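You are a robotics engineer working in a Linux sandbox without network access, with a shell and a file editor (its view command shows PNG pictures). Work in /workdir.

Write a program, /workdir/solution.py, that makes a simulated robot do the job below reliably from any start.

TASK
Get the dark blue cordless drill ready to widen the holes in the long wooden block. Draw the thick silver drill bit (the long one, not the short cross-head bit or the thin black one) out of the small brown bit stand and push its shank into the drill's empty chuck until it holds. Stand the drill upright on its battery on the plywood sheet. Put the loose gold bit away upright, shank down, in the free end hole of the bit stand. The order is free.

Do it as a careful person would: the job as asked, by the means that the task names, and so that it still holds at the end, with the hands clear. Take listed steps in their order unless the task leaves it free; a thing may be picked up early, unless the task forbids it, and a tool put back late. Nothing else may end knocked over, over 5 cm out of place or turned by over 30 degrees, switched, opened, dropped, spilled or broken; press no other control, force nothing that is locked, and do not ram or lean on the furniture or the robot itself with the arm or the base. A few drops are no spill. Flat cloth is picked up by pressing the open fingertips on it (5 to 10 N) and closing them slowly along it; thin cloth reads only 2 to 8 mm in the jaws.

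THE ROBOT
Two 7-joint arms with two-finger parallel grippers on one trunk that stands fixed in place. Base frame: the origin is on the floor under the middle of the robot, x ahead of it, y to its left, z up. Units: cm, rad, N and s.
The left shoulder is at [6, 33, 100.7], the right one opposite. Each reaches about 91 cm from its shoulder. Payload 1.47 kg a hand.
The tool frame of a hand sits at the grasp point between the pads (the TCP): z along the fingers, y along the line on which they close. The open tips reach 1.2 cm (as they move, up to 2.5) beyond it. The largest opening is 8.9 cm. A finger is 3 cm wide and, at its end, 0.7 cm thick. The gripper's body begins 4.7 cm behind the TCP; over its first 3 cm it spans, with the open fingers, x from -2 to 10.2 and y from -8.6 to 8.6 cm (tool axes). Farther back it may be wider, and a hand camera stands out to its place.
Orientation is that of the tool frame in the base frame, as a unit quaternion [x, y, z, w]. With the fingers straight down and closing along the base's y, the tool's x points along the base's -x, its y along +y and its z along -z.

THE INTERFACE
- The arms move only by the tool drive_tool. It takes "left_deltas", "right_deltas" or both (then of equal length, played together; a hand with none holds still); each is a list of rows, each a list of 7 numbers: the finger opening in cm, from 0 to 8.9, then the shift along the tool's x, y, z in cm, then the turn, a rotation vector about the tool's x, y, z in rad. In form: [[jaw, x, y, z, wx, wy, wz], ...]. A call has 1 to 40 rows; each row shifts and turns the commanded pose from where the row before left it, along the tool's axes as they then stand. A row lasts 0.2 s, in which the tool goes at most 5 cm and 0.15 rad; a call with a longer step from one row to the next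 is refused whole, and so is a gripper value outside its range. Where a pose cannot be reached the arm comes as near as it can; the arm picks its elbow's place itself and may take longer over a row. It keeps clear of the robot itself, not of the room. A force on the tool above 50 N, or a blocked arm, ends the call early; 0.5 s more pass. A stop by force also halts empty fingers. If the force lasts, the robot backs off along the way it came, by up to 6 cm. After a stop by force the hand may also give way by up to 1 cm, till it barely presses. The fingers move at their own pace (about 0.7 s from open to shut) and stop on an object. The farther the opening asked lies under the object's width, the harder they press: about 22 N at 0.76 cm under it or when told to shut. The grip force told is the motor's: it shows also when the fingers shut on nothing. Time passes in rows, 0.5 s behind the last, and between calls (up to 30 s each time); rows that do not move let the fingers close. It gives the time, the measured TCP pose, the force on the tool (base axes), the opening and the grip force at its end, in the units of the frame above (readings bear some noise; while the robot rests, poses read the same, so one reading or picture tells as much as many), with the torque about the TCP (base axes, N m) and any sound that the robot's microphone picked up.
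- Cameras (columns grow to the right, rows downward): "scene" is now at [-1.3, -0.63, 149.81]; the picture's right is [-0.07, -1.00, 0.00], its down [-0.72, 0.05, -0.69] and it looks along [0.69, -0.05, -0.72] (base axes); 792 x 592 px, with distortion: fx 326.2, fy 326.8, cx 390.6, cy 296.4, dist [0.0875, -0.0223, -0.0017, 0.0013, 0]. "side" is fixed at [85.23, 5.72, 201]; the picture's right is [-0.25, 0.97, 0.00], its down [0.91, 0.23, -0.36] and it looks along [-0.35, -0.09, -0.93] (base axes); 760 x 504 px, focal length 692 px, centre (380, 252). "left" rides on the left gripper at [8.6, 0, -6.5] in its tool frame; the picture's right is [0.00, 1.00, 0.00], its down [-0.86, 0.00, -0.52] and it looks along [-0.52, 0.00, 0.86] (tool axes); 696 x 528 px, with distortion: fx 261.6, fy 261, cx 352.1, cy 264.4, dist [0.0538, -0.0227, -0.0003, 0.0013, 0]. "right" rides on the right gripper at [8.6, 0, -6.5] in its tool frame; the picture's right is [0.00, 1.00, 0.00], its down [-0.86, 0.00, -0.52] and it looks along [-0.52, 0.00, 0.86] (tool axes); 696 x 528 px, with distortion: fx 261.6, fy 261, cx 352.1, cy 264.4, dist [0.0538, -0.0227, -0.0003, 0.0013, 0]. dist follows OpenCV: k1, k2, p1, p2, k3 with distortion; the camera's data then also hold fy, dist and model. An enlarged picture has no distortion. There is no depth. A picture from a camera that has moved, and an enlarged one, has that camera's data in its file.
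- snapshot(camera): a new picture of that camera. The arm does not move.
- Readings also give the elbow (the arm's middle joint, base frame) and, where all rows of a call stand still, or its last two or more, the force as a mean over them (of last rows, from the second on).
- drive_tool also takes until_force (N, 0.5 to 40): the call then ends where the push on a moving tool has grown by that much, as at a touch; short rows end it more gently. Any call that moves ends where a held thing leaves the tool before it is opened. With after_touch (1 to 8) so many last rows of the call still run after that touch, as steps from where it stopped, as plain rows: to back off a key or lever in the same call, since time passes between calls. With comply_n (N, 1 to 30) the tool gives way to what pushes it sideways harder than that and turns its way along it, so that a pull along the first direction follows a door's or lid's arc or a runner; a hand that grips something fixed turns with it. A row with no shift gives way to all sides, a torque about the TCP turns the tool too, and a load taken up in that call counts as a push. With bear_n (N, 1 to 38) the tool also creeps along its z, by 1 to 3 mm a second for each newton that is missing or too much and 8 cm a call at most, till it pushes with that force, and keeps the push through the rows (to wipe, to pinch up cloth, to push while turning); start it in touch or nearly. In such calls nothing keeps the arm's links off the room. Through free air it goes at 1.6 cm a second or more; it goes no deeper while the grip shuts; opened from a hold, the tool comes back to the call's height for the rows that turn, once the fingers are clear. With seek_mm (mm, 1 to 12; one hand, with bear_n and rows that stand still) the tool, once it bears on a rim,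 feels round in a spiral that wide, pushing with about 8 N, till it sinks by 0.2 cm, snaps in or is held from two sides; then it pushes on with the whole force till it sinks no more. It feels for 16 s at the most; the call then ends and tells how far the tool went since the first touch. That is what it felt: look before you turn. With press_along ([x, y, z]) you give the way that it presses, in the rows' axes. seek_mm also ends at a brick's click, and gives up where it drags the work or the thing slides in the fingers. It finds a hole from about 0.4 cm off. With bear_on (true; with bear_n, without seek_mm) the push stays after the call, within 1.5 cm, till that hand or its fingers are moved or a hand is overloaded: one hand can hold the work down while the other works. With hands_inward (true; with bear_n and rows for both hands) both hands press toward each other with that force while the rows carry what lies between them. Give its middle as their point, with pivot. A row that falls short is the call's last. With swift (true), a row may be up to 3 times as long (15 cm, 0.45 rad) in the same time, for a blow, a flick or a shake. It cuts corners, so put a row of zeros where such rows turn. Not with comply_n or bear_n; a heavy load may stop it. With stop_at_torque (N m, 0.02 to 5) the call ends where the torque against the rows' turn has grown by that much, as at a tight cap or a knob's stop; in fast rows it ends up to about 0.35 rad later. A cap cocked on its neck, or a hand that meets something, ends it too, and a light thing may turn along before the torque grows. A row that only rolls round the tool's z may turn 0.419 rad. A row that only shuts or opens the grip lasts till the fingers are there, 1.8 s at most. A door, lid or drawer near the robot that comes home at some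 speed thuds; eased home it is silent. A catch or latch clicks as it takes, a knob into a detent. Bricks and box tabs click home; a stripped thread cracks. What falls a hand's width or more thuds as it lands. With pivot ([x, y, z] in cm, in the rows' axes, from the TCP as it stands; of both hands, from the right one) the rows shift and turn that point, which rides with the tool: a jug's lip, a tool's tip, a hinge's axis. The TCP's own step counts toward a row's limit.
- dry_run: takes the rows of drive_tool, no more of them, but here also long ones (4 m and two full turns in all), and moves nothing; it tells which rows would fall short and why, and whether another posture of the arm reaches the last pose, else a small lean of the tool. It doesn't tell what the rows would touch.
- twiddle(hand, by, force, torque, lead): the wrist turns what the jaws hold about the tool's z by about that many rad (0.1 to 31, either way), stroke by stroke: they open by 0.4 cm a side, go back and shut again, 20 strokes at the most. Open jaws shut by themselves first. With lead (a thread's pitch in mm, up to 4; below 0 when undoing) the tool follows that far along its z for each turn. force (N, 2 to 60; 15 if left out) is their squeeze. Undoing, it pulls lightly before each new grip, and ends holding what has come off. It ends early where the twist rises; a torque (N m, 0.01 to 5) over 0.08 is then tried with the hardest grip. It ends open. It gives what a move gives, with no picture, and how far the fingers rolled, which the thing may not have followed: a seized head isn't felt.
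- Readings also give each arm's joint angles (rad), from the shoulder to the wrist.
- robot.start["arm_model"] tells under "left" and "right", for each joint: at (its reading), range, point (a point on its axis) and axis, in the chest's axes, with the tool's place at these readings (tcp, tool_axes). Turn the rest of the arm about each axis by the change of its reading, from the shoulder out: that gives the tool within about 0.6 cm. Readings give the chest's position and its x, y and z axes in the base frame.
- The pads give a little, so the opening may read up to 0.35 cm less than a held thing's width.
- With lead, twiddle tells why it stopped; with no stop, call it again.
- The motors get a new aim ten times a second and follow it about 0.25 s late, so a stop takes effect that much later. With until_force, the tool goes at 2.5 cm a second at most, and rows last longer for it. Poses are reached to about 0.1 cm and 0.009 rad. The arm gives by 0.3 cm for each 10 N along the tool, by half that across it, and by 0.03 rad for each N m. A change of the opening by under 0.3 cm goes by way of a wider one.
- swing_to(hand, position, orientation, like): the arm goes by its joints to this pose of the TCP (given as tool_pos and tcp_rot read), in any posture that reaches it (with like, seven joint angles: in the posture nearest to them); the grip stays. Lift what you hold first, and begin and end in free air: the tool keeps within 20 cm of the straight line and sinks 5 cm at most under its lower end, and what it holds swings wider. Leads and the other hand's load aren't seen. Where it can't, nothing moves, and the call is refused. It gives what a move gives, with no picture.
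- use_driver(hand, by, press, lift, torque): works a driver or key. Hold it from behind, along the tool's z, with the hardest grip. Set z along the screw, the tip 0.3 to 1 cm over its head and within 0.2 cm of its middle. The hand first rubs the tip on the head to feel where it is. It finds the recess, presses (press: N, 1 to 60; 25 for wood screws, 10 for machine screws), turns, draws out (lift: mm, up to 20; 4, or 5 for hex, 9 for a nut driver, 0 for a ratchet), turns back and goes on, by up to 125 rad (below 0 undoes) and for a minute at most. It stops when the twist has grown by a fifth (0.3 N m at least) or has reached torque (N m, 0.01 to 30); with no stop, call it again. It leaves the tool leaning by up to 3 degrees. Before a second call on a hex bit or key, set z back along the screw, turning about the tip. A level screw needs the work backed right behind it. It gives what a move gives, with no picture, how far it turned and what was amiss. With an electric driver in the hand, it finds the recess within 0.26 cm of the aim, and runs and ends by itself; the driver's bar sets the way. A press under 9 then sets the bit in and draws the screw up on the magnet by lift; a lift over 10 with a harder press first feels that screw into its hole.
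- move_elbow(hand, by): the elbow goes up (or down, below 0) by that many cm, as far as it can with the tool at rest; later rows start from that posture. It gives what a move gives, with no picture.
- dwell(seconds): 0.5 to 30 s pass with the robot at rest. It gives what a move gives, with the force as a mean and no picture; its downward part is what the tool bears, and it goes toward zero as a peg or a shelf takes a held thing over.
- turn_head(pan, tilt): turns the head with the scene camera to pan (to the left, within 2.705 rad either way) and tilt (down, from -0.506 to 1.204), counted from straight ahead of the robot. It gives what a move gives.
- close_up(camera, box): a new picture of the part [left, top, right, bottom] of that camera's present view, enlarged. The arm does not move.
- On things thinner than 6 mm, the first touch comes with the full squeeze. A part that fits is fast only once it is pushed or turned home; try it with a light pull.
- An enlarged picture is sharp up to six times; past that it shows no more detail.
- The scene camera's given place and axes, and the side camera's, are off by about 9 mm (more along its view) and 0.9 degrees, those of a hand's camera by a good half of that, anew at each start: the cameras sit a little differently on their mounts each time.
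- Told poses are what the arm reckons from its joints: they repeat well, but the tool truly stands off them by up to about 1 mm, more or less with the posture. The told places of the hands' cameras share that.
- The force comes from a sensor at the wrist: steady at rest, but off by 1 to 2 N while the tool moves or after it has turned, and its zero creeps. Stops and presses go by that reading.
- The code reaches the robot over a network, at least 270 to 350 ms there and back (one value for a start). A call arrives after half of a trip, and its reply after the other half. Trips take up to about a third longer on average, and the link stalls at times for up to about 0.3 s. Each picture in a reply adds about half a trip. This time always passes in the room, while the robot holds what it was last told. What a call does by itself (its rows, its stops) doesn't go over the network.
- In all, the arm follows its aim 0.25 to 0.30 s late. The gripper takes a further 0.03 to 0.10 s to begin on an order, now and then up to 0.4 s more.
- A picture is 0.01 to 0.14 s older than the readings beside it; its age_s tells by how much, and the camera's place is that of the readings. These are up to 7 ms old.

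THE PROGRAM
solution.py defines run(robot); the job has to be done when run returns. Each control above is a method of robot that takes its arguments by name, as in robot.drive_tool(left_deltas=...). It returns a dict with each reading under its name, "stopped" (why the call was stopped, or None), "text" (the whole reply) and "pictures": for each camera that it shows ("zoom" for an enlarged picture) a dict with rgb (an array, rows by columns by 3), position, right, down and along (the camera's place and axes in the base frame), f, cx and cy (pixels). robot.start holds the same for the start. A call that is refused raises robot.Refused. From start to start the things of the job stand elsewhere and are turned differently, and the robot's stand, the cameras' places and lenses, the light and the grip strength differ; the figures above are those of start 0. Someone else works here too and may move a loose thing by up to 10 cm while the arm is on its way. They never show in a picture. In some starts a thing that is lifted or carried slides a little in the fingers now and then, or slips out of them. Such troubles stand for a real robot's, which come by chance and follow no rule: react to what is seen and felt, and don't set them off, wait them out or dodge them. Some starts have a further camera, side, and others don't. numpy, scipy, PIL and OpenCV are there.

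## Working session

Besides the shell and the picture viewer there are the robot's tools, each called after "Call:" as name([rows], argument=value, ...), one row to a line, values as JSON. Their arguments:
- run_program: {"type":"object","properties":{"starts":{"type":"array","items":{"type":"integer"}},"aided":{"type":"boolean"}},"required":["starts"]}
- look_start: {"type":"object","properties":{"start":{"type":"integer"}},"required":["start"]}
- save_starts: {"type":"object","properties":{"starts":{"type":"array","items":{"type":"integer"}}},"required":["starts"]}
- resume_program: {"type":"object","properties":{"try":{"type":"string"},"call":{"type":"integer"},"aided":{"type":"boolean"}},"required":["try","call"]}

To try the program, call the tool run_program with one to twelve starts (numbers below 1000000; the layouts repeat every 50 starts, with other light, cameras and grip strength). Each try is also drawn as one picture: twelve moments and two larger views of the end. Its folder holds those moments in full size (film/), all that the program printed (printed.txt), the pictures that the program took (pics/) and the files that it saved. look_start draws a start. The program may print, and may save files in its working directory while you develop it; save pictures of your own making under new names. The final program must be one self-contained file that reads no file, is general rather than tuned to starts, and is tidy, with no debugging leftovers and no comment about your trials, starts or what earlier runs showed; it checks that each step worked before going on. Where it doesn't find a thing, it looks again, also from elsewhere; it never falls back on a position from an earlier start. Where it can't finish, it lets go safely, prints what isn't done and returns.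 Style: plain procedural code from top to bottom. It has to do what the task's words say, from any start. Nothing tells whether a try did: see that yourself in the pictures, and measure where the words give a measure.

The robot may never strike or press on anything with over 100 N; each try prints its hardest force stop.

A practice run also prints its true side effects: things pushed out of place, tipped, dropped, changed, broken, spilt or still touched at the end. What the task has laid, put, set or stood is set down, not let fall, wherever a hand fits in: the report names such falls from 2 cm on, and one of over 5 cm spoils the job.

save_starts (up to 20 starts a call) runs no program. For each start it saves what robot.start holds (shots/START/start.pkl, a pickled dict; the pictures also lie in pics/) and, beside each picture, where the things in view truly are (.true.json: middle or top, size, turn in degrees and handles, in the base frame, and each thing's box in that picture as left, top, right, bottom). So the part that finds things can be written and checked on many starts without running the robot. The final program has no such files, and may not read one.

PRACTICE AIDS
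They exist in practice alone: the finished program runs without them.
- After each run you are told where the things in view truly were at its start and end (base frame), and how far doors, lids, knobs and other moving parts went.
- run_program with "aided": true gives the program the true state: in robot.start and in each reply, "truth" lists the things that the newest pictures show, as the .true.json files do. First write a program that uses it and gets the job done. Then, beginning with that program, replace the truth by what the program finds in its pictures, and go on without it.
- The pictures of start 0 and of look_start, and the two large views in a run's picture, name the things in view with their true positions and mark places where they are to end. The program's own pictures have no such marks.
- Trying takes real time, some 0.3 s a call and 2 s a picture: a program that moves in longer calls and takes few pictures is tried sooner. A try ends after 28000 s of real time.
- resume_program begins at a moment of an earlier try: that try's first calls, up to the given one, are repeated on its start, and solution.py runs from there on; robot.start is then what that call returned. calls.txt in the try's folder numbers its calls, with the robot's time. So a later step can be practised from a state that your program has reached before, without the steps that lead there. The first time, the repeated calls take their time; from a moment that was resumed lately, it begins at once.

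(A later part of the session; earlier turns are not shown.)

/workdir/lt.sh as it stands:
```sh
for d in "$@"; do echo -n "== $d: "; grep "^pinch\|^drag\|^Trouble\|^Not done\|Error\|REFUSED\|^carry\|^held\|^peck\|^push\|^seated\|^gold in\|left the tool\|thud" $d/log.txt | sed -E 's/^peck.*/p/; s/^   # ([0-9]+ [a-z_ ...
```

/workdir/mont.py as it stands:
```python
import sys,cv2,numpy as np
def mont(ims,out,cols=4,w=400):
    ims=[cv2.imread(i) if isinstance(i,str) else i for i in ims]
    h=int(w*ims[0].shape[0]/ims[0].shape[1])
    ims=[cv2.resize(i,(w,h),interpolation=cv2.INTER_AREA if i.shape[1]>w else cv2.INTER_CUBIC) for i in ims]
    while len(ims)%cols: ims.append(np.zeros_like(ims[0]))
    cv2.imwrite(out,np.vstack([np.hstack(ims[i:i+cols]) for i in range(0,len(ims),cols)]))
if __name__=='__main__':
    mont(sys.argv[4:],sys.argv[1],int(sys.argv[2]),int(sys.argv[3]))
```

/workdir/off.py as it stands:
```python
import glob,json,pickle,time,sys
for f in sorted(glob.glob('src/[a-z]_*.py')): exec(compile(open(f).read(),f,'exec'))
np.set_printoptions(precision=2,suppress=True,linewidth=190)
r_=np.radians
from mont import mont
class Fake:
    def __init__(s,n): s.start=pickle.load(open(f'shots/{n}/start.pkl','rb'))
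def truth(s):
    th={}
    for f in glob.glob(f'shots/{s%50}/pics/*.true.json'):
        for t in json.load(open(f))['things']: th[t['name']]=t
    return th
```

View /workdir/runs/032_start1/film.png

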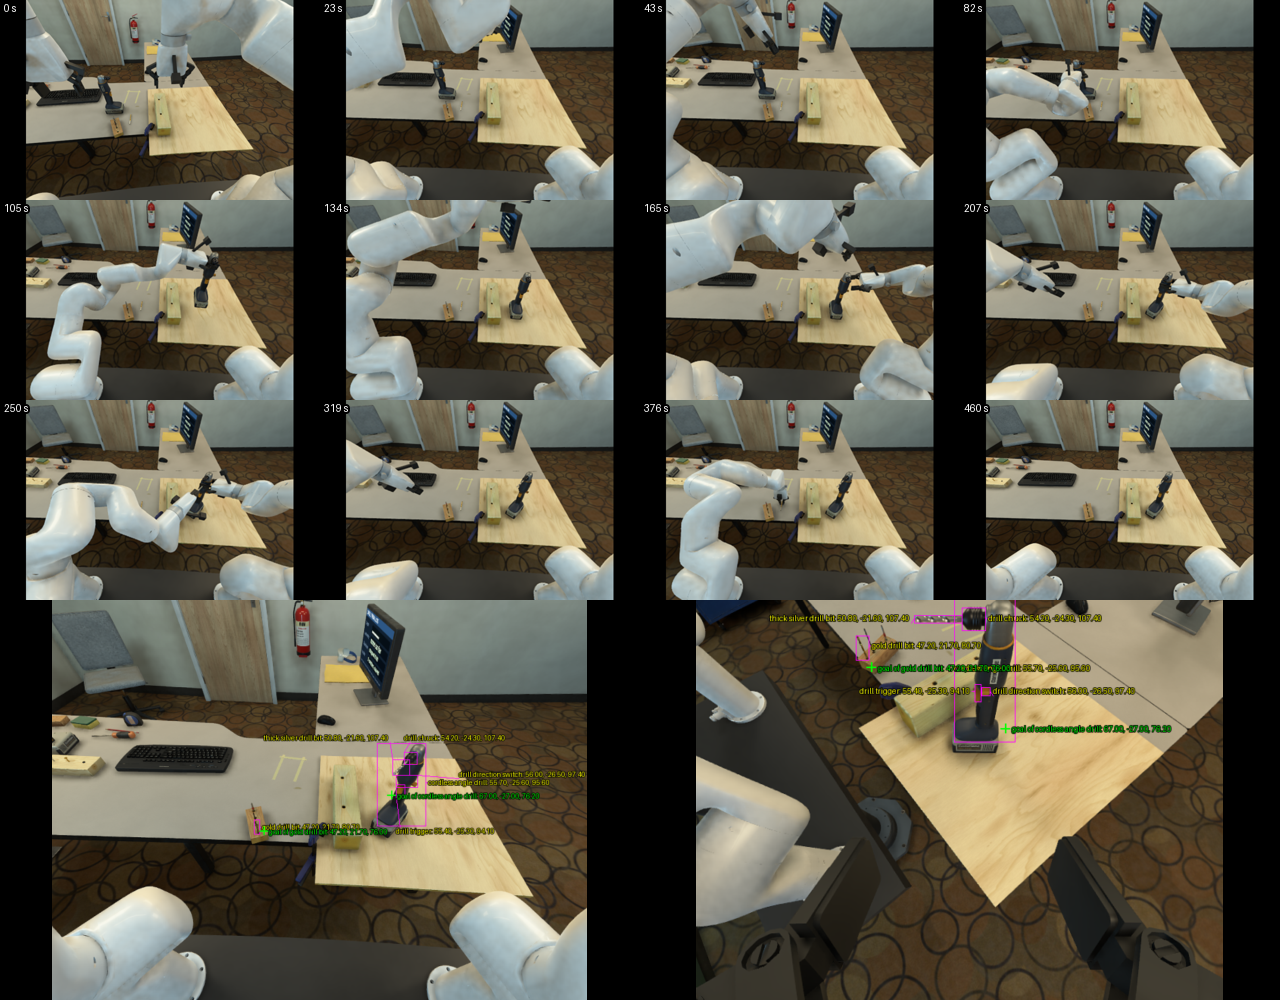

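Call:
run_program(starts=[4,6,8,10,11,13,14,16,17,18,19,22], aided=true)

```text
start 4: the program ran to its end; ended at 470 s after 226 calls; force stops 0; side effects: none; picture: runs/033_start4/film.png
truly, at the start (base frame, cm): drill chuck middle [70.0, 26.0, 106.2], turned to -0.0 degrees (shut 0.0, open 360.0); cordless angle drill middle [70.0, 28.1, 94.4], turned -90.0 degrees; plywood sheet top [67.0, -27.0, 76.2], turned 90.0 degrees; gold drill bit middle [59.8, 15.0, 75.3], turned 90.0 degrees; first bit stand hole top [73.1, 7.8, 76.0], turned 11.0 degrees
truly, at the end (base frame, cm): drill chuck middle [53.0, -24.9, 107.4], turned to -0.4 degrees (shut 0.0, open 360.0); cordless angle drill middle [54.6, -26.2, 95.6], turned 141.0 degrees; plywood sheet top [67.0, -27.0, 76.2], turned 90.0 degrees; gold drill bit middle [73.2, 7.7, 80.7], turned 26.0 degrees; first bit stand hole top [73.2, 7.8, 76.0], turned 11.0 degrees; thick silver drill bit middle [49.6, -22.1, 107.4], turned 51.0 degrees; drill direction switch middle [54.9, -27.1, 97.4], slid to 0.5 (shut -0.5, open 0.5); drill trigger middle [54.2, -25.9, 94.1], slid to -0.0 (shut 0.0, open 0.7)
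truly, parts that move: drill chuck turns from 0 (shut) to 360 (open) degrees: -0 at the start, -0.4 to -0 on the way, -0.4 at the end; drill direction switch slides from -5 (shut) to 5 (open) mm: 5 at the start, 5 to 5 on the way, 5 at the end; drill trigger slides from 0 (shut) to 7 (open) mm: -0 at the start, -0 to -0 on the way, -0 at the end; sleep key slides from 0 (shut) to 2 (open) mm: -0 at the start, -0 to -0 on the way, -0 at the end; escape key slides from 0 (shut) to 4 (open) mm: -0 at the start, -0 to -0 on the way, -0 at the end; zoom key slides from 0 (shut) to 2 (open) mm: -0 at the start, -0 to -0 on the way, -0 at the end; quieter key slides from 0 (shut) to 2 (open) mm: -0 at the start, -0 to -0 on the way, -0 at the end; web key slides from 0 (shut) to 2 (open) mm: -0 at the start, -0 to -0 on the way, -0 at the end

start 6: the program ran to its end; ended at 528 s after 263 calls; force stops 0; side effects: none; picture: runs/033_start6/film.png
truly, at the start (base frame, cm): drill chuck middle [70.0, 26.1, 106.2], turned to -0.0 degrees (shut 0.0, open 360.0); cordless angle drill middle [70.0, 28.1, 94.4], turned -90.0 degrees; plywood sheet top [67.0, -27.0, 76.2], turned 90.0 degrees; gold drill bit middle [59.7, 15.0, 75.3], turned 90.0 degrees; first bit stand hole top [60.1, 28.1, 76.0], turned 18.0 degrees
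truly, at the end (base frame, cm): drill chuck middle [53.3, -25.2, 107.4], turned to -1.8 degrees (shut 0.0, open 360.0); cordless angle drill middle [54.8, -26.5, 95.6], turned 139.0 degrees; plywood sheet top [67.0, -27.0, 76.2], turned 90.0 degrees; gold drill bit middle [60.2, 28.1, 80.7], turned 24.0 degrees; first bit stand hole top [60.1, 28.1, 76.0], turned 18.0 degrees; thick silver drill bit middle [50.0, -22.3, 107.4], turned 49.0 degrees; drill direction switch middle [55.1, -27.4, 97.4], slid to 0.5 (shut -0.5, open 0.5); drill trigger middle [54.5, -26.2, 94.1], slid to -0.0 (shut 0.0, open 0.7)
truly, parts that move: drill chuck turns from 0 (shut) to 360 (open) degrees: -0 at the start, -1.8 to -0 on the way, -1.8 at the end; drill direction switch slides from -5 (shut) to 5 (open) mm: 5 at the start, 5 to 5 on the way, 5 at the end; drill trigger slides from 0 (shut) to 7 (open) mm: -0 at the start, -0 to -0 on the way, -0 at the end; sleep key slides from 0 (shut) to 2 (open) mm: -0 at the start, -0 to -0 on the way, -0 at the end; mute key slides from 0 (shut) to 2 (open) mm: -0 at the start, -0 to -0 on the way, -0 at the end; zoom key slides from 0 (shut) to 2 (open) mm: -0 at the start, -0 to -0 on the way, -0 at the end; escape key slides from 0 (shut) to 4 (open) mm: -0 at the start, -0 to -0 on the way, -0 at the end; quieter key slides from 0 (shut) to 2 (open) mm: -0 at the start, -0 to -0 on the way, -0 at the end

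start 8: the program ran to its end; ended at 502 s after 226 calls; force stops 0; side effects: none; picture: runs/033_start8/film.png
truly, at the start (base frame, cm): drill chuck middle [65.0, 21.0, 106.2], turned to -0.0 degrees (shut 0.0, open 360.0); cordless angle drill middle [65.0, 23.1, 94.4], turned -90.0 degrees; plywood sheet top [62.0, -32.0, 76.2], turned 90.0 degrees; gold drill bit middle [54.8, 10.0, 75.3], turned 90.0 degrees; first bit stand hole top [46.7, 24.5, 76.0], turned 106.0 degrees; bar clamp middle [42.4, -4.5, 68.1], turned 152.0 degrees; wooden block middle [55.6, -14.2, 80.6], turned 90.0 degrees; drill direction switch middle [65.5, 23.9, 96.2], slid to 0.5 (shut -0.5, open 0.5)
truly, at the end (base frame, cm): drill chuck middle [54.2, -29.8, 107.4], turned to -0.2 degrees (shut 0.0, open 360.0); cordless angle drill middle [55.7, -31.1, 95.6], turned 138.0 degrees; plywood sheet top [62.0, -32.0, 76.2], turned 90.0 degrees; gold drill bit middle [46.9, 24.6, 80.7], turned 13.0 degrees; first bit stand hole top [46.8, 24.6, 76.0], turned 107.0 degrees; thick silver drill bit middle [51.0, -26.9, 107.4], turned 48.0 degrees; drill direction switch middle [56.0, -32.0, 97.4], slid to 0.5 (shut -0.5, open 0.5); drill trigger middle [55.4, -30.8, 94.1], slid to -0.0 (shut 0.0, open 0.7)
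truly, parts that move: drill chuck turns from 0 (shut) to 360 (open) degrees: -0 at the start, -0.2 to -0 on the way, -0.2 at the end; drill direction switch slides from -5 (shut) to 5 (open) mm: 5 at the start, 5 to 5 on the way, 5 at the end; drill trigger slides from 0 (shut) to 7 (open) mm: -0 at the start, -0 to -0 on the way, -0 at the end; sleep key slides from 0 (shut) to 2 (open) mm: -0 at the start, -0 to -0 on the way, -0 at the end; mute key slides from 0 (shut) to 2 (open) mm: -0 at the start, -0 to -0 on the way, -0 at the end; quieter key slides from 0 (shut) to 2 (open) mm: -0 at the start, -0 to -0 on the way, -0 at the end; louder key slides from 0 (shut) to 2 (open) mm: -0 at the start, -0 to -0 on the way, -0 at the end; escape key slides from 0 (shut) to 4 (open) mm: -0 at the start, -0 to -0 on the way, -0 at the end

start 10: the program ran to its end; ended at 436 s after 220 calls; force stops 0; side effects: none; picture: runs/033_start10/film.png
truly, at the start (base frame, cm): drill chuck middle [70.0, 26.1, 106.2], turned to -0.0 degrees (shut 0.0, open 360.0); cordless angle drill middle [70.0, 28.1, 94.4], turned -90.0 degrees; plywood sheet top [67.0, -27.0, 76.2], turned 90.0 degrees; gold drill bit middle [59.7, 15.0, 75.3], turned 90.0 degrees; first bit stand hole top [68.8, 8.2, 76.0], turned 5.0 degrees
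truly, at the end (base frame, cm): drill chuck middle [52.0, -23.8, 107.4], turned to 4.0 degrees (shut 0.0, open 360.0); cordless angle drill middle [53.5, -25.2, 95.6], turned 138.0 degrees; plywood sheet top [67.0, -27.0, 76.2], turned 90.0 degrees; gold drill bit middle [68.9, 8.3, 80.7], turned 28.0 degrees; first bit stand hole top [68.8, 8.2, 76.0], turned 5.0 degrees; thick silver drill bit middle [48.8, -20.9, 107.4], turned 48.0 degrees; drill direction switch middle [53.8, -26.1, 97.4], slid to 0.5 (shut -0.5, open 0.5); drill trigger middle [53.2, -24.9, 94.1], slid to -0.0 (shut 0.0, open 0.7)
truly, parts that move: drill chuck turns from 0 (shut) to 360 (open) degrees: -0 at the start, -0 to 5.4 on the way, 4 at the end; drill direction switch slides from -5 (shut) to 5 (open) mm: 5 at the start, 5 to 5 on the way, 5 at the end; drill trigger slides from 0 (shut) to 7 (open) mm: -0 at the start, -0 to -0 on the way, -0 at the end; sleep key slides from 0 (shut) to 2 (open) mm: -0 at the start, -0 to -0 on the way, -0 at the end; escape key slides from 0 (shut) to 4 (open) mm: -0 at the start, -0 to -0 on the way, -0 at the end; zoom key slides from 0 (shut) to 2 (open) mm: -0 at the start, -0 to -0 on the way, -0 at the end; quieter key slides from 0 (shut) to 2 (open) mm: -0 at the start, -0 to -0 on the way, -0 at the end; web key slides from 0 (shut) to 2 (open) mm: -0 at the start, -0 to -0 on the way, -0 at the end

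start 11: the program ran to its end; ended at 469 s after 224 calls; force stops 0; side effects: none; picture: runs/033_start11/film.png
truly, at the start (base frame, cm): drill chuck middle [65.0, 26.0, 106.2], turned to -0.0 degrees (shut 0.0, open 360.0); cordless angle drill middle [65.0, 28.1, 94.4], turned -90.0 degrees; plywood sheet top [62.0, -27.0, 76.2], turned 90.0 degrees; gold drill bit middle [54.8, 15.0, 75.3], turned 90.0 degrees; first bit stand hole top [46.3, 27.3, 76.0], turned -160.0 degrees; drill direction switch middle [65.5, 28.9, 96.2], slid to 0.5 (shut -0.5, open 0.5); bar clamp middle [42.4, 0.5, 68.1], turned 152.0 degrees; drill trigger middle [65.0, 27.6, 92.9], slid to -0.0 (shut 0.0, open 0.7)
truly, at the end (base frame, cm): drill chuck middle [53.1, -25.0, 107.4], turned to 0.6 degrees (shut 0.0, open 360.0); cordless angle drill middle [54.6, -26.4, 95.6], turned 138.0 degrees; plywood sheet top [62.0, -27.0, 76.2], turned 90.0 degrees; gold drill bit middle [46.2, 27.2, 80.7], turned 38.0 degrees; first bit stand hole top [46.3, 27.3, 76.0], turned -160.0 degrees; thick silver drill bit middle [49.9, -22.1, 107.4], turned -132.0 degrees; drill direction switch middle [54.8, -27.3, 97.4], slid to 0.5 (shut -0.5, open 0.5); drill trigger middle [54.2, -26.1, 94.1], slid to -0.0 (shut 0.0, open 0.7)
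truly, parts that move: drill chuck turns from 0 (shut) to 360 (open) degrees: -0 at the start, -0.1 to 0.6 on the way, 0.6 at the end; drill direction switch slides from -5 (shut) to 5 (open) mm: 5 at the start, 5 to 5 on the way, 5 at the end; drill trigger slides from 0 (shut) to 7 (open) mm: -0 at the start, -0 to -0 on the way, -0 at the end; sleep key slides from 0 (shut) to 2 (open) mm: -0 at the start, -0 to -0 on the way, -0 at the end; mute key slides from 0 (shut) to 2 (open) mm: -0 at the start, -0 to -0 on the way, -0 at the end; zoom key slides from 0 (shut) to 2 (open) mm: -0 at the start, -0 to -0 on the way, -0 at the end; escape key slides from 0 (shut) to 4 (open) mm: -0 at the start, -0 to -0 on the way, -0 at the end; sliding clamp jaw slides from 0 (shut) to 135 (open) mm: 41.7 at the start, 41.7 to 41.7 on the way, 41.7 at the end

start 13: the program ran to its end; ended at 475 s after 216 calls; force stops 0; side effects: none; picture: runs/033_start13/film.png
truly, at the start (base frame, cm): drill chuck middle [65.0, 26.0, 106.2], turned to -0.0 degrees (shut 0.0, open 360.0); cordless angle drill middle [65.0, 28.1, 94.4], turned -90.0 degrees; plywood sheet top [62.0, -27.0, 76.2], turned 90.0 degrees; gold drill bit middle [54.8, 15.0, 75.3], turned 90.0 degrees; first bit stand hole top [44.0, 30.1, 76.0], turned 118.0 degrees; bar clamp middle [42.4, 0.5, 68.1], turned 152.0 degrees; wooden block middle [55.6, -9.2, 80.6], turned 90.0 degrees
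truly, at the end (base frame, cm): drill chuck middle [54.3, -24.6, 107.4], turned to -1.2 degrees (shut 0.0, open 360.0); cordless angle drill middle [55.8, -25.9, 95.6], turned 139.0 degrees; plywood sheet top [62.0, -27.0, 76.2], turned 90.0 degrees; gold drill bit middle [43.9, 30.2, 80.7], turned -3.0 degrees; first bit stand hole top [44.0, 30.1, 76.0], turned 118.0 degrees; thick silver drill bit middle [51.0, -21.7, 107.4], turned 49.0 degrees; drill direction switch middle [56.1, -26.8, 97.4], slid to 0.5 (shut -0.5, open 0.5); drill trigger middle [55.5, -25.7, 94.1], slid to -0.0 (shut 0.0, open 0.7)
truly, parts that move: drill chuck turns from 0 (shut) to 360 (open) degrees: -0 at the start, -1.2 to -0 on the way, -1.2 at the end; drill direction switch slides from -5 (shut) to 5 (open) mm: 5 at the start, 5 to 5 on the way, 5 at the end; drill trigger slides from 0 (shut) to 7 (open) mm: -0 at the start, -0 to -0 on the way, -0 at the end; sleep key slides from 0 (shut) to 2 (open) mm: -0 at the start, -0 to -0 on the way, -0 at the end; mute key slides from 0 (shut) to 2 (open) mm: -0 at the start, -0 to -0 on the way, -0 at the end; zoom key slides from 0 (shut) to 2 (open) mm: -0 at the start, -0 to -0 on the way, -0 at the end; escape key slides from 0 (shut) to 4 (open) mm: -0 at the start, -0 to -0 on the way, -0 at the end; sliding clamp jaw slides from 0 (shut) to 135 (open) mm: 41.7 at the start, 41.7 to 41.7 on the way, 41.7 at the end

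start 14: the program ran to its end; ended at 485 s after 220 calls; force stops 0; side effects: none; picture: runs/033_start14/film.png
truly, at the start (base frame, cm): drill chuck middle [65.0, 26.0, 106.2], turned to -0.0 degrees (shut 0.0, open 360.0); cordless angle drill middle [65.0, 28.1, 94.4], turned -90.0 degrees; plywood sheet top [62.0, -27.0, 76.2], turned 90.0 degrees; gold drill bit middle [54.8, 15.0, 75.3], turned 90.0 degrees; first bit stand hole top [70.0, 8.9, 76.0], turned 6.0 degrees
truly, at the end (base frame, cm): drill chuck middle [57.1, -25.7, 107.4], turned to 0.3 degrees (shut 0.0, open 360.0); cordless angle drill middle [58.3, -27.4, 95.6], turned 124.0 degrees; plywood sheet top [62.0, -27.0, 76.2], turned 90.0 degrees; gold drill bit middle [70.1, 9.1, 80.7], turned 28.0 degrees; first bit stand hole top [70.0, 8.9, 76.0], turned 6.0 degrees; thick silver drill bit middle [54.7, -22.1, 107.4], turned 34.0 degrees; drill direction switch middle [58.3, -28.3, 97.4], slid to 0.5 (shut -0.5, open 0.5); drill trigger middle [58.0, -27.0, 94.1], slid to -0.0 (shut 0.0, open 0.7)
truly, parts that move: drill chuck turns from 0 (shut) to 360 (open) degrees: -0 at the start, -1.1 to 0.3 on the way, 0.3 at the end; drill direction switch slides from -5 (shut) to 5 (open) mm: 5 at the start, 5 to 5 on the way, 5 at the end; drill trigger slides from 0 (shut) to 7 (open) mm: -0 at the start, -0 to -0 on the way, -0 at the end; sleep key slides from 0 (shut) to 2 (open) mm: -0 at the start, -0 to -0 on the way, -0 at the end; mute key slides from 0 (shut) to 2 (open) mm: -0 at the start, -0 to -0 on the way, -0 at the end; zoom key slides from 0 (shut) to 2 (open) mm: -0 at the start, -0 to -0 on the way, -0 at the end; escape key slides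 from 0 (shut) to 4 (open) mm: -0 at the start, -0 to -0 on the way, -0 at the end; sliding clamp jaw slides from 0 (shut) to 135 (open) mm: 41.7 at the start, 41.7 to 41.7 on the way, 41.7 at the end

start 16: the program ran to its end; ended at 490 s after 233 calls; force stops 0; side effects: none; picture: runs/033_start16/film.png
truly, at the start (base frame, cm): drill chuck middle [65.0, 31.0, 106.2], turned to -0.0 degrees (shut 0.0, open 360.0); cordless angle drill middle [65.0, 33.1, 94.4], turned -90.0 degrees; plywood sheet top [62.0, -22.0, 76.2], turned 90.0 degrees; gold drill bit middle [54.8, 20.0, 75.3], turned 90.0 degrees; first bit stand hole top [56.3, 11.6, 76.0], turned -179.0 degrees; wooden block middle [55.6, -4.2, 80.6], turned 90.0 degrees; bar clamp middle [42.4, 5.5, 68.1], turned 152.0 degrees
truly, at the end (base frame, cm): drill chuck middle [49.2, -19.8, 107.4], turned to -0.3 degrees (shut 0.0, open 360.0); cordless angle drill middle [50.7, -21.1, 95.6], turned 139.0 degrees; plywood sheet top [62.0, -22.0, 76.2], turned 90.0 degrees; gold drill bit middle [56.3, 11.5, 80.7], turned 8.0 degrees; first bit stand hole top [56.3, 11.6, 76.0], turned -179.0 degrees; thick silver drill bit middle [45.9, -17.0, 107.4], turned -131.0 degrees; drill direction switch middle [51.0, -22.1, 97.4], slid to 0.5 (shut -0.5, open 0.5); drill trigger middle [50.4, -20.9, 94.1], slid to -0.0 (shut 0.0, open 0.7)
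truly, parts that move: drill chuck turns from 0 (shut) to 360 (open) degrees: -0 at the start, -0.3 to 0.2 on the way, -0.3 at the end; drill direction switch slides from -5 (shut) to 5 (open) mm: 5 at the start, 5 to 5 on the way, 5 at the end; drill trigger slides from 0 (shut) to 7 (open) mm: -0 at the start, -0 to -0 on the way, -0 at the end; sleep key slides from 0 (shut) to 2 (open) mm: -0 at the start, -0 to -0 on the way, -0 at the end; mute key slides from 0 (shut) to 2 (open) mm: -0 at the start, -0 to -0 on the way, -0 at the end; zoom key slides from 0 (shut) to 2 (open) mm: -0 at the start, -0 to -0 on the way, -0 at the end; escape key slides from 0 (shut) to 4 (open) mm: -0 at the start, -0 to -0 on the way, -0 at the end; sliding clamp jaw slides from 0 (shut) to 135 (open) mm: 41.7 at the start, 41.7 to 41.7 on the way, 41.7 at the end

start 17: the program ran to its end; ended at 1189 s after 599 calls; force stops 0; side effects: none; picture: runs/033_start17/film.png
truly, at the start (base frame, cm): drill chuck middle [70.0, 31.1, 106.2], turned to -0.0 degrees (shut 0.0, open 360.0); cordless angle drill middle [70.0, 33.1, 94.4], turned -90.0 degrees; plywood sheet top [67.0, -22.0, 76.2], turned 90.0 degrees; gold drill bit middle [59.7, 20.0, 75.3], turned 90.0 degrees; first bit stand hole top [59.5, 36.3, 76.0], turned 44.0 degrees
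truly, at the end (base frame, cm): drill chuck middle [53.2, -19.7, 107.4], turned to -0.2 degrees (shut 0.0, open 360.0); cordless angle drill middle [54.7, -21.0, 95.6], turned 137.0 degrees; plywood sheet top [67.0, -22.0, 76.2], turned 90.0 degrees; gold drill bit middle [47.6, 62.7, 75.3], turned -162.0 degrees; first bit stand hole top [59.5, 36.3, 76.0], turned 44.0 degrees; thick silver drill bit middle [50.1, -16.7, 107.4], turned 47.0 degrees; drill direction switch middle [55.0, -22.0, 97.4], slid to 0.5 (shut -0.5, open 0.5)
truly, parts that move: drill chuck turns from 0 (shut) to 360 (open) degrees: -0 at the start, -0.2 to 0.3 on the way, -0.2 at the end; drill direction switch slides from -5 (shut) to 5 (open) mm: 5 at the start, 5 to 5 on the way, 5 at the end; drill trigger slides from 0 (shut) to 7 (open) mm: -0 at the start, -0 to -0 on the way, -0 at the end; sleep key slides from 0 (shut) to 2 (open) mm: -0 at the start, -0 to -0 on the way, -0 at the end; mute key slides from 0 (shut) to 2 (open) mm: -0 at the start, -0 to -0 on the way, -0 at the end; zoom key slides from 0 (shut) to 2 (open) mm: -0 at the start, -0 to -0 on the way, -0 at the end; escape key slides from 0 (shut) to 4 (open) mm: -0 at the start, -0 to -0 on the way, -0 at the end; sliding clamp jaw slides from 0 (shut) to 135 (open) mm: 41.7 at the start, 41.7 to 41.7 on the way, 41.7 at the end

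start 18: the program ran to its end; ended at 1510 s after 804 calls; force stops 0; side effects: bit is still touched; bit was dropped, not set down; picture: runs/033_start18/film.png
truly, at the start (base frame, cm): drill chuck middle [65.0, 21.1, 106.2], turned to -0.0 degrees (shut 0.0, open 360.0); cordless angle drill middle [65.0, 23.1, 94.4], turned -90.0 degrees; plywood sheet top [62.0, -32.0, 76.2], turned 90.0 degrees; gold drill bit middle [54.7, 10.0, 75.3], turned 90.0 degrees; first bit stand hole top [56.1, 17.3, 76.0], turned -91.0 degrees; drill direction switch middle [65.5, 23.9, 96.2], slid to 0.5 (shut -0.5, open 0.5); bar clamp middle [42.4, -4.5, 68.1], turned 152.0 degrees; drill trigger middle [65.0, 22.6, 92.9], slid to -0.0 (shut 0.0, open 0.7)
truly, at the end (base frame, cm): drill chuck middle [53.9, -30.4, 107.4], turned to -2.6 degrees (shut 0.0, open 360.0); cordless angle drill middle [55.4, -31.7, 95.6], turned 139.0 degrees; plywood sheet top [62.0, -32.0, 76.2], turned 90.0 degrees; gold drill bit middle [9.2, 40.5, 74.3], turned 78.0 degrees; first bit stand hole top [56.1, 17.3, 76.0], turned -91.0 degrees; thick silver drill bit middle [50.6, -27.6, 107.4], turned -131.0 degrees; drill direction switch middle [55.7, -32.6, 97.4], slid to 0.5 (shut -0.5, open 0.5); drill trigger middle [55.1, -31.5, 94.1], slid to -0.0 (shut 0.0, open 0.7)
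truly, parts that move: drill chuck turns from 0 (shut) to 360 (open) degrees: -0 at the start, -2.6 to -0 on the way, -2.6 at the end; drill direction switch slides from -5 (shut) to 5 (open) mm: 5 at the start, 5 to 5 on the way, 5 at the end; drill trigger slides from 0 (shut) to 7 (open) mm: -0 at the start, -0 to -0 on the way, -0 at the end; sleep key slides from 0 (shut) to 2 (open) mm: -0 at the start, -0 to -0 on the way, -0 at the end; mute key slides from 0 (shut) to 2 (open) mm: -0 at the start, -0 to -0 on the way, -0 at the end; quieter key slides from 0 (shut) to 2 (open) mm: -0 at the start, -0 to -0 on the way, -0 at the end; louder key slides from 0 (shut) to 2 (open) mm: -0 at the start, -0 to -0 on the way, -0 at the end; zoom key slides from 0 (shut) to 2 (open) mm: -0 at the start, -0 to -0 on the way, -0 at the end

start 19: the program ran to its end; ended at 488 s after 228 calls; force stops 0; side effects: none; picture: runs/033_start19/film.png
truly, at the start (base frame, cm): drill chuck middle [65.0, 26.0, 106.2], turned to -0.0 degrees (shut 0.0, open 360.0); cordless angle drill middle [65.0, 28.1, 94.4], turned -90.0 degrees; plywood sheet top [62.0, -27.0, 76.2], turned 90.0 degrees; gold drill bit middle [54.8, 15.0, 75.3], turned 90.0 degrees; first bit stand hole top [57.8, 22.5, 76.0], turned 9.0 degrees; drill direction switch middle [65.5, 28.9, 96.2], slid to 0.5 (shut -0.5, open 0.5); drill trigger middle [65.0, 27.6, 92.9], slid to -0.0 (shut 0.0, open 0.7)
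truly, at the end (base frame, cm): drill chuck middle [53.2, -25.4, 107.4], turned to 0.8 degrees (shut 0.0, open 360.0); cordless angle drill middle [54.8, -26.6, 95.6], turned 141.0 degrees; plywood sheet top [62.0, -27.0, 76.2], turned 90.0 degrees; gold drill bit middle [57.8, 22.6, 80.7], turned -7.0 degrees; first bit stand hole top [57.8, 22.5, 76.0], turned 9.0 degrees; thick silver drill bit middle [49.8, -22.7, 107.4], turned 52.0 degrees; drill direction switch middle [55.1, -27.5, 97.4], slid to 0.5 (shut -0.5, open 0.5); drill trigger middle [54.4, -26.4, 94.1], slid to -0.0 (shut 0.0, open 0.7)
truly, parts that move: drill chuck turns from 0 (shut) to 360 (open) degrees: -0 at the start, -0 to 1.9 on the way, 0.8 at the end; drill direction switch slides from -5 (shut) to 5 (open) mm: 5 at the start, 5 to 5 on the way, 5 at the end; drill trigger slides from 0 (shut) to 7 (open) mm: -0 at the start, -0 to -0 on the way, -0 at the end; sleep key slides from 0 (shut) to 2 (open) mm: -0 at the start, -0 to -0 on the way, -0 at the end; mute key slides from 0 (shut) to 2 (open) mm: -0 at the start, -0 to -0 on the way, -0 at the end; zoom key slides from 0 (shut) to 2 (open) mm: -0 at the start, -0 to -0 on the way, -0 at the end; escape key slides from 0 (shut) to 4 (open) mm: -0 at the start, -0 to -0 on the way, -0 at the end; sliding clamp jaw slides from 0 (shut) to 135 (open) mm: 41.7 at the start, 41.7 to 41.7 on the way, 41.7 at the end

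start 22: the program ran to its end; ended at 591 s after 281 calls; force stops 0; side effects: none; picture: runs/033_start22/film.png
truly, at the start (base frame, cm): drill chuck middle [70.0, 26.0, 106.2], turned to -0.0 degrees (shut 0.0, open 360.0); cordless angle drill middle [70.0, 28.1, 94.4], turned -90.0 degrees; plywood sheet top [67.0, -27.0, 76.2], turned 90.0 degrees; gold drill bit middle [59.8, 15.0, 75.3], turned 90.0 degrees; first bit stand hole top [71.9, 6.4, 76.0], turned -17.0 degrees
truly, at the end (base frame, cm): drill chuck middle [53.1, -25.9, 107.4], turned to -1.5 degrees (shut 0.0, open 360.0); cordless angle drill middle [54.7, -27.2, 95.6], turned 141.0 degrees; plywood sheet top [67.0, -27.0, 76.2], turned 90.0 degrees; gold drill bit middle [71.8, 6.4, 80.7], turned -12.0 degrees; first bit stand hole top [71.9, 6.4, 76.0], turned -18.0 degrees; thick silver drill bit middle [49.8, -23.2, 107.4], turned 51.0 degrees; drill direction switch middle [55.0, -28.1, 97.4], slid to 0.5 (shut -0.5, open 0.5); drill trigger middle [54.4, -26.9, 94.1], slid to -0.0 (shut 0.0, open 0.7)
truly, parts that move: drill chuck turns from 0 (shut) to 360 (open) degrees: -0 at the start, -1.5 to 0.1 on the way, -1.5 at the end; drill direction switch slides from -5 (shut) to 5 (open) mm: 5 at the start, 5 to 5 on the way, 5 at the end; drill trigger slides from 0 (shut) to 7 (open) mm: -0 at the start, -0 to -0 on the way, -0 at the end; sleep key slides from 0 (shut) to 2 (open) mm: -0 at the start, -0 to -0 on the way, -0 at the end; mute key slides from 0 (shut) to 2 (open) mm: -0 at the start, -0 to -0 on the way, -0 at the end; zoom key slides from 0 (shut) to 2 (open) mm: -0 at the start, -0 to -0 on the way, -0 at the end; escape key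 slides from 0 (shut) to 4 (open) mm: -0 at the start, -0 to -0 on the way, -0 at the end; sliding clamp jaw slides from 0 (shut) to 135 (open) mm: 41.7 at the start, 41.7 to 41.7 on the way, 41.7 at the end
```

```bash
cd /workdir && sh lt.sh runs/033*
```

```text
== runs/033_start10: carry 95 [ 57. -26. 106.14];held [-0. 0. 7.71] 90.00 0.97;p;p;push 14 2.63 True;pinch True 2.5;held [-7.21 0. 1.95] 181.0 0.94;p;seated True 2.26;gold in 1.0;
== runs/033_start11: carry 95 [ 57. -26. 106.14];held [0.1 0. 7.51] 89.00 0.43;p;p;push 14 2.54 True;pinch True 2.5;held [-7. 0. 2.72] 175.0 0.92;held [-7.05 0. 2.69] 175.0 0.90;p;p;p;seated True 2.08;gold in 1.0;
== runs/033_start13: carry 95 [ 57. -26. 106.07];held [-0.01 0. 7.64] 90.00 0.94;p;push 14 2.41 True;pinch True 2.5;REF;held [-7.55 0. 2.31] 180.0 0.94;p;seated True 2.23;gold in 1.0;
== runs/033_start14: carry 95 [ 57. -26. 106.13];held [0.09 0. 7.59] 90.00 0.95;p;p;push 14 2.40 True;pinch True 2.5;REF;held [-7.26 0. 2.11] 180.0 0.95;p;seated True 2.24;gold in 1.0;
== runs/033_start16: carry 95 [ 53. -21. 106.32];REF;held [0.16 0. 7.68] 90.00 0.95;p;push 14 2.45 True;pinch True 2.5;REF;held [-7.6 0. 1.76] 182.0 0.94;p;p;p;seated True 2.48;gold in 1.0;
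== runs/033_start17: carry 95 [ 57. -21. 106.23];held [0.02 0. 7.76] 90.00 0.95;p;p;push 14 2.62 True;pinch True 2.5;181 play<glide<lift_bit<pick_up_bit left the tool;Trouble in putting the gold bit away: the gold bit did not come up with the fingers;pinch True 2.50;Trouble in putting the gold bit away: the fingers missed the gold bit;pinch True 2.49;REF;257 travel<reach<line_up<stow_bit thud;Trouble in putting the gold bit away: the left arm was stopped on its way;Trouble in putting the gold bit away: the gold bit is not where it seemed to be;Trouble in putting the gold bit away: the gold bit is not in sight;Trouble in putting the gold bit away: the gold bit is not where it seemed to be;Trouble in putting the gold bit away: the gold bit is not where it seemed to be;Trouble in putting the gold bit away: the gold bit is not where it seemed to be;Trouble in putting the gold bit away: the gold bit is not where it seemed to be;Trouble in putting the gold bit away: the gold bit is not in sight;Trouble in putting the gold bit away: the gold bit is not where it seemed to be;Trouble in putting the gold bit away: the gold bit is not in sight;Not done: putting the gold bit away;
== runs/033_start18: carry 95 [ 57. -31. 106.33];held [0.08 0. 7.99] 91.00 0.93;p;p;p;push 14 2.69 True;pinch True 2.5;Trouble in putting the gold bit away: the fingers missed the gold bit;pinch True 2.50;REF;REF;258 travel<reach<line_up<stow_bit thud;Trouble in putting the gold bit away: the left arm was stopped on its way;Trouble in putting the gold bit away: the gold bit is not in sight;Trouble in putting the gold bit away: the gold bit is not in sight;Trouble in putting the gold bit away: the gold bit is not in sight;Trouble in putting the gold bit away: the gold bit is not in sight;Trouble in putting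 the gold bit away: the gold bit is not in sight;Trouble in putting the gold bit away: the gold bit is not in sight;Trouble in putting the gold bit away: the gold bit is not in sight;Trouble in putting the gold bit away: the gold bit is not in sight;Trouble in putting the gold bit away: the gold bit is not in sight;Trouble in putting the gold bit away: the gold bit is not in sight;Not done: putting the gold bit away;
== runs/033_start19: carry 95 [ 57. -26. 106.19];REF;REF;REF;held [-0.09 0. 7.65] 90.00 0.95;p;push 14 2.60 True;pinch True 2.5;held [-7.19 0. 1.76] 181.0 0.93;p;seated True 2.24;gold in 1.0;
== runs/033_start22: carry 95 [ 57. -27. 106.31];held [-0.09 0. 8.09] 90.00 0.97;p;p;p;push 14 2.87 True;pinch False -2.0;drag [-3. 5.2 0. ];pinch True 2.5;209 play<glide<lift_bit<pick_up_bit left the tool;Trouble in putting the gold bit away: the gold bit did not come up with the fingers;pinch True 2.49;held [-7.34 0. 2.19] 180.0 0.96;p;seated True 2.27;gold in 1.0;
== runs/033_start4: carry 95 [ 57. -26. 106.23];REF;REF;held [0.05 0. 7.71] 91.00 0.94;p;p;p;p;push 14 2.56 True;pinch True 2.5;held [-7.21 0. 1.99] 180.0 0.94;p;seated True 2.18;gold in 1.0;
== runs/033_start6: carry 95 [ 57. -26. 106.2];REF;REF;REF;held [-0.14 0. 7.77] 91.00 0.94;p;p;p;push 14 2.64 True;pinch True 2.5;Trouble in putting the gold bit away: the fingers missed the gold bit;pinch True 2.49;REF;REF;held [-7.1 0. 2.12] 181.0 0.97;p;seated True 2.03;gold in 1.0;
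== runs/033_start8: carry 95 [ 57. -31. 106.06];held [0.07 0. 7.59] 90.00 0.94;p;push 14 2.62 True;pinch True 2.5;held [-7.12 0. 2. ] 181.0 0.96;p;seated True 2.18;gold in 1.0;
```

```bash
cd /workdir && for s in 17 18 6 13 14 4; do echo == $s; grep "lift_bit\|line_up<stow_bit\|REFUSED" runs/033_start$s/log.txt | tail -9 | grep -v "snapshot\|close_up" | sed -E 's/ F \[[^]]*\]//; s/<pick_up_bit|<stow_bit|play<|reach<//g; s/  +/ /g' | cut -c1-130; done; cat > t9.py <<'E'
exec(open('off.py').read())
w,a=pickle.load(open('runs/033_start17/k05_lying.pkl','rb')); print(w['model']['left']['range'].T)
E
python3 t9.py
```

```text
== 17
 # 181 glide<lift_bit l t 383.6 [62.11, 19.69, 89.36] op 0.0 19.9 q [ 1.3 0.6 -1.1 2.5 -0.2 -0.6 0.8] in row 13 (left hand): the h
 # 182 glide<shift_by<lift_bit l t 385.1 [62.16, 19.9, 94.31] op 0.0 20.2 q [ 1.5 0.5 -1.3 2.5 -0.2 -0.4 0.7] 
 # 256 glide<lift_bit l t 538.1 [72.19, 26.53, 100.24] op 0.57 23.3 q [ 1.2 1.3 -1.3 2.2 0.3 -0.8 1. ] 
 # REFUSED swing_to it found no way there; nothing moved
 # 257 travel<line_up l t 545.7 [47.59, 59.51, 129.67] op 0.0 20.0 q [ 0.7 -0.9 -0.8 2.5 0.5 -0.6 -0.5] (left hand): the held thin
== 18
 # 256 glide<lift_bit l t 520.6 [51.35, 11.45, 100.34] op 0.56 27.2 q [ 0.8 -0.1 -0. 2.6 -2.3 1.1 2.7] 
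 # REFUSED swing_to it found no way there; nothing moved
 # 257 travel<line_up l t 526.0 [19.71, 52.83, 94.99] op 0.56 27.2 q [ 0.4 -0.1 -0.3 2.8 -1. 1.8 2.7] 
 # REFUSED swing_to it found no way there; nothing moved
 # 258 travel<line_up l t 529.8 [18.53, 32.1, 95.1] op 0.0 23.0 q [-0.3 0.3 0.2 2.3 0.1 2.1 2.5] (left hand): the held thing left 
== 6
 # 225 glide<lift_bit l t 458.2 [71.92, 13.85, 95.32] op 0.56 26.2 q [ 1.3 1.3 -1.1 2. 0.5 -0.8 0.7] 
 # REFUSED swing_to it found no way there; nothing moved
 # 226 travel<line_up l t 464.2 [50.26, 55.62, 133.3] op 0.56 26.2 q [ 0.8 -0.9 -0.7 2.4 0.6 -0.6 -0.5] 
 # 227 travel<line_up l t 465.4 [52.0, 53.42, 133.51] op 0.56 26.0 q [ 0.7 -0.8 -0.7 2.4 0.6 -0.5 -0.6] 
 # REFUSED swing_to it found no way there; nothing moved
 # 228 travel<line_up l t 469.9 [65.28, 28.32, 93.97] op 0.56 26.1 q [-0.4 0.4 0.2 1.8 1. 1.1 -1.9] 
 # 229 travel<line_up l t 471.6 [60.26, 28.63, 94.63] op 0.56 26.1 q [-0.7 0.8 0.4 1.6 1.1 1.7 -2.3] 
 # 230 glide<line_up l t 472.6 [60.13, 28.81, 94.55] op 0.56 26.8 q [-0.7 0.8 0.4 1.7 1.1 1.7 -2.3] 
 # 233 glide<line_up l t 474.7 [60.11, 30.27, 94.56] op 0.56 26.3 q [-0.7 0.8 0.4 1.6 1.1 1.7 -2.3] 
== 13
 # 181 glide<lift_bit l t 397.7 [57.4, 15.08, 95.24] op 0.56 27.5 q [ 1.2 0.5 -0.4 2. -1.4 1.4 2.5] 
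 # 182 travel<line_up l t 403.4 [36.66, 47.09, 122.96] op 0.56 27.6 q [-0.7 -0.3 0.5 1.7 -0.5 1.9 -0.1] 
 # 183 travel<line_up l t 405.6 [39.87, 48.39, 113.23] op 0.56 27.2 q [-0.8 -0.2 0.6 1.8 -0.3 1.8 -0.3] 
 # REFUSED swing_to it found no way there; nothing moved
 # 184 travel<line_up l t 409.8 [48.79, 39.67, 97.78] op 0.56 27.2 q [-1.4 0.1 1.1 2. 0.3 1.4 -1.6] 
 # 185 travel<line_up l t 412.7 [43.67, 30.78, 94.53] op 0.56 27.5 q [-2. 0.8 1.4 2.6 0.9 1.1 -2.4] 
 # 186 glide<line_up l t 413.8 [43.78, 30.68, 94.51] op 0.56 27.1 q [-2. 0.8 1.4 2.6 0.9 1.1 -2.4] 
 # 189 glide<line_up l t 416.2 [43.17, 32.07, 94.44] op 0.56 27.1 q [-2. 0.8 1.4 2.5 0.9 1.1 -2.4] 
== 14
 # 186 glide<lift_bit l t 411.1 [57.11, 14.97, 95.34] op 0.56 27.3 q [ 1.1 0.5 -0.3 2. -1.4 1.5 2.5] 
 # 187 travel<line_up l t 416.9 [47.79, -2.6, 102.08] op 0.56 27.1 q [ 0.6 0.4 0.1 1.4 -0. 1.5 0.3] 
 # REFUSED swing_to it found no way there; nothing moved
 # 188 travel<line_up l t 420.7 [63.66, 0.7, 102.94] op 0.56 26.9 q [-0.1 0.6 0.4 1.4 0.9 1.3 -1.4] 
 # 189 travel<line_up l t 422.9 [70.0, 9.54, 94.64] op 0.56 27.3 q [-0.4 0.8 0.5 1.6 1.4 1.2 -2.3] 
 # 190 glide<line_up l t 424.2 [69.91, 9.64, 94.72] op 0.56 27.3 q [-0.4 0.8 0.5 1.6 1.4 1.2 -2.3] 
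 # 193 glide<line_up l t 426.7 [69.65, 11.15, 94.59] op 0.56 26.9 q [-0.4 0.8 0.5 1.6 1.4 1.2 -2.3] 
== 4
 # REFUSED swing_to it found no way there; nothing moved
 # REFUSED swing_to it found no way there; nothing moved
 # 191 glide<lift_bit l t 398.3 [62.16, 15.12, 95.23] op 0.6 27.4 q [ 1.4 0.8 -0.8 1.9 -1.2 1.1 2.4] 
 # 192 travel<line_up l t 403.7 [49.21, 12.36, 109.72] op 0.6 27.4 q [ 1.3 -0.3 -0.9 2. 0. 1.1 0.6] 
 # 193 travel<line_up l t 404.9 [48.99, 11.4, 109.59] op 0.6 27.4 q [ 1.3 -0.3 -0.9 1.9 0.1 1.2 0.4] 
 # 194 travel<line_up l t 409.8 [72.81, 8.33, 94.68] op 0.6 26.9 q [ 0.3 0.8 -0.4 1.6 2. 1.5 -2.3] 
 # 195 glide<line_up l t 410.9 [72.92, 8.55, 94.69] op 0.6 27.4 q [ 0.3 0.8 -0.4 1.6 2. 1.5 -2.3] 
 # 198 glide<line_up l t 413.0 [72.41, 9.98, 94.64] op 0.6 27.3 q [ 0.3 0.8 -0.4 1.6 2. 1.5 -2.3] 
[[-3.05 -2.02 -3.05 -0.05 -3.05 -1.66 -3.05]
 [ 3.05  2.06  3.05  3.16  3.05  3.11  3.05]]
```

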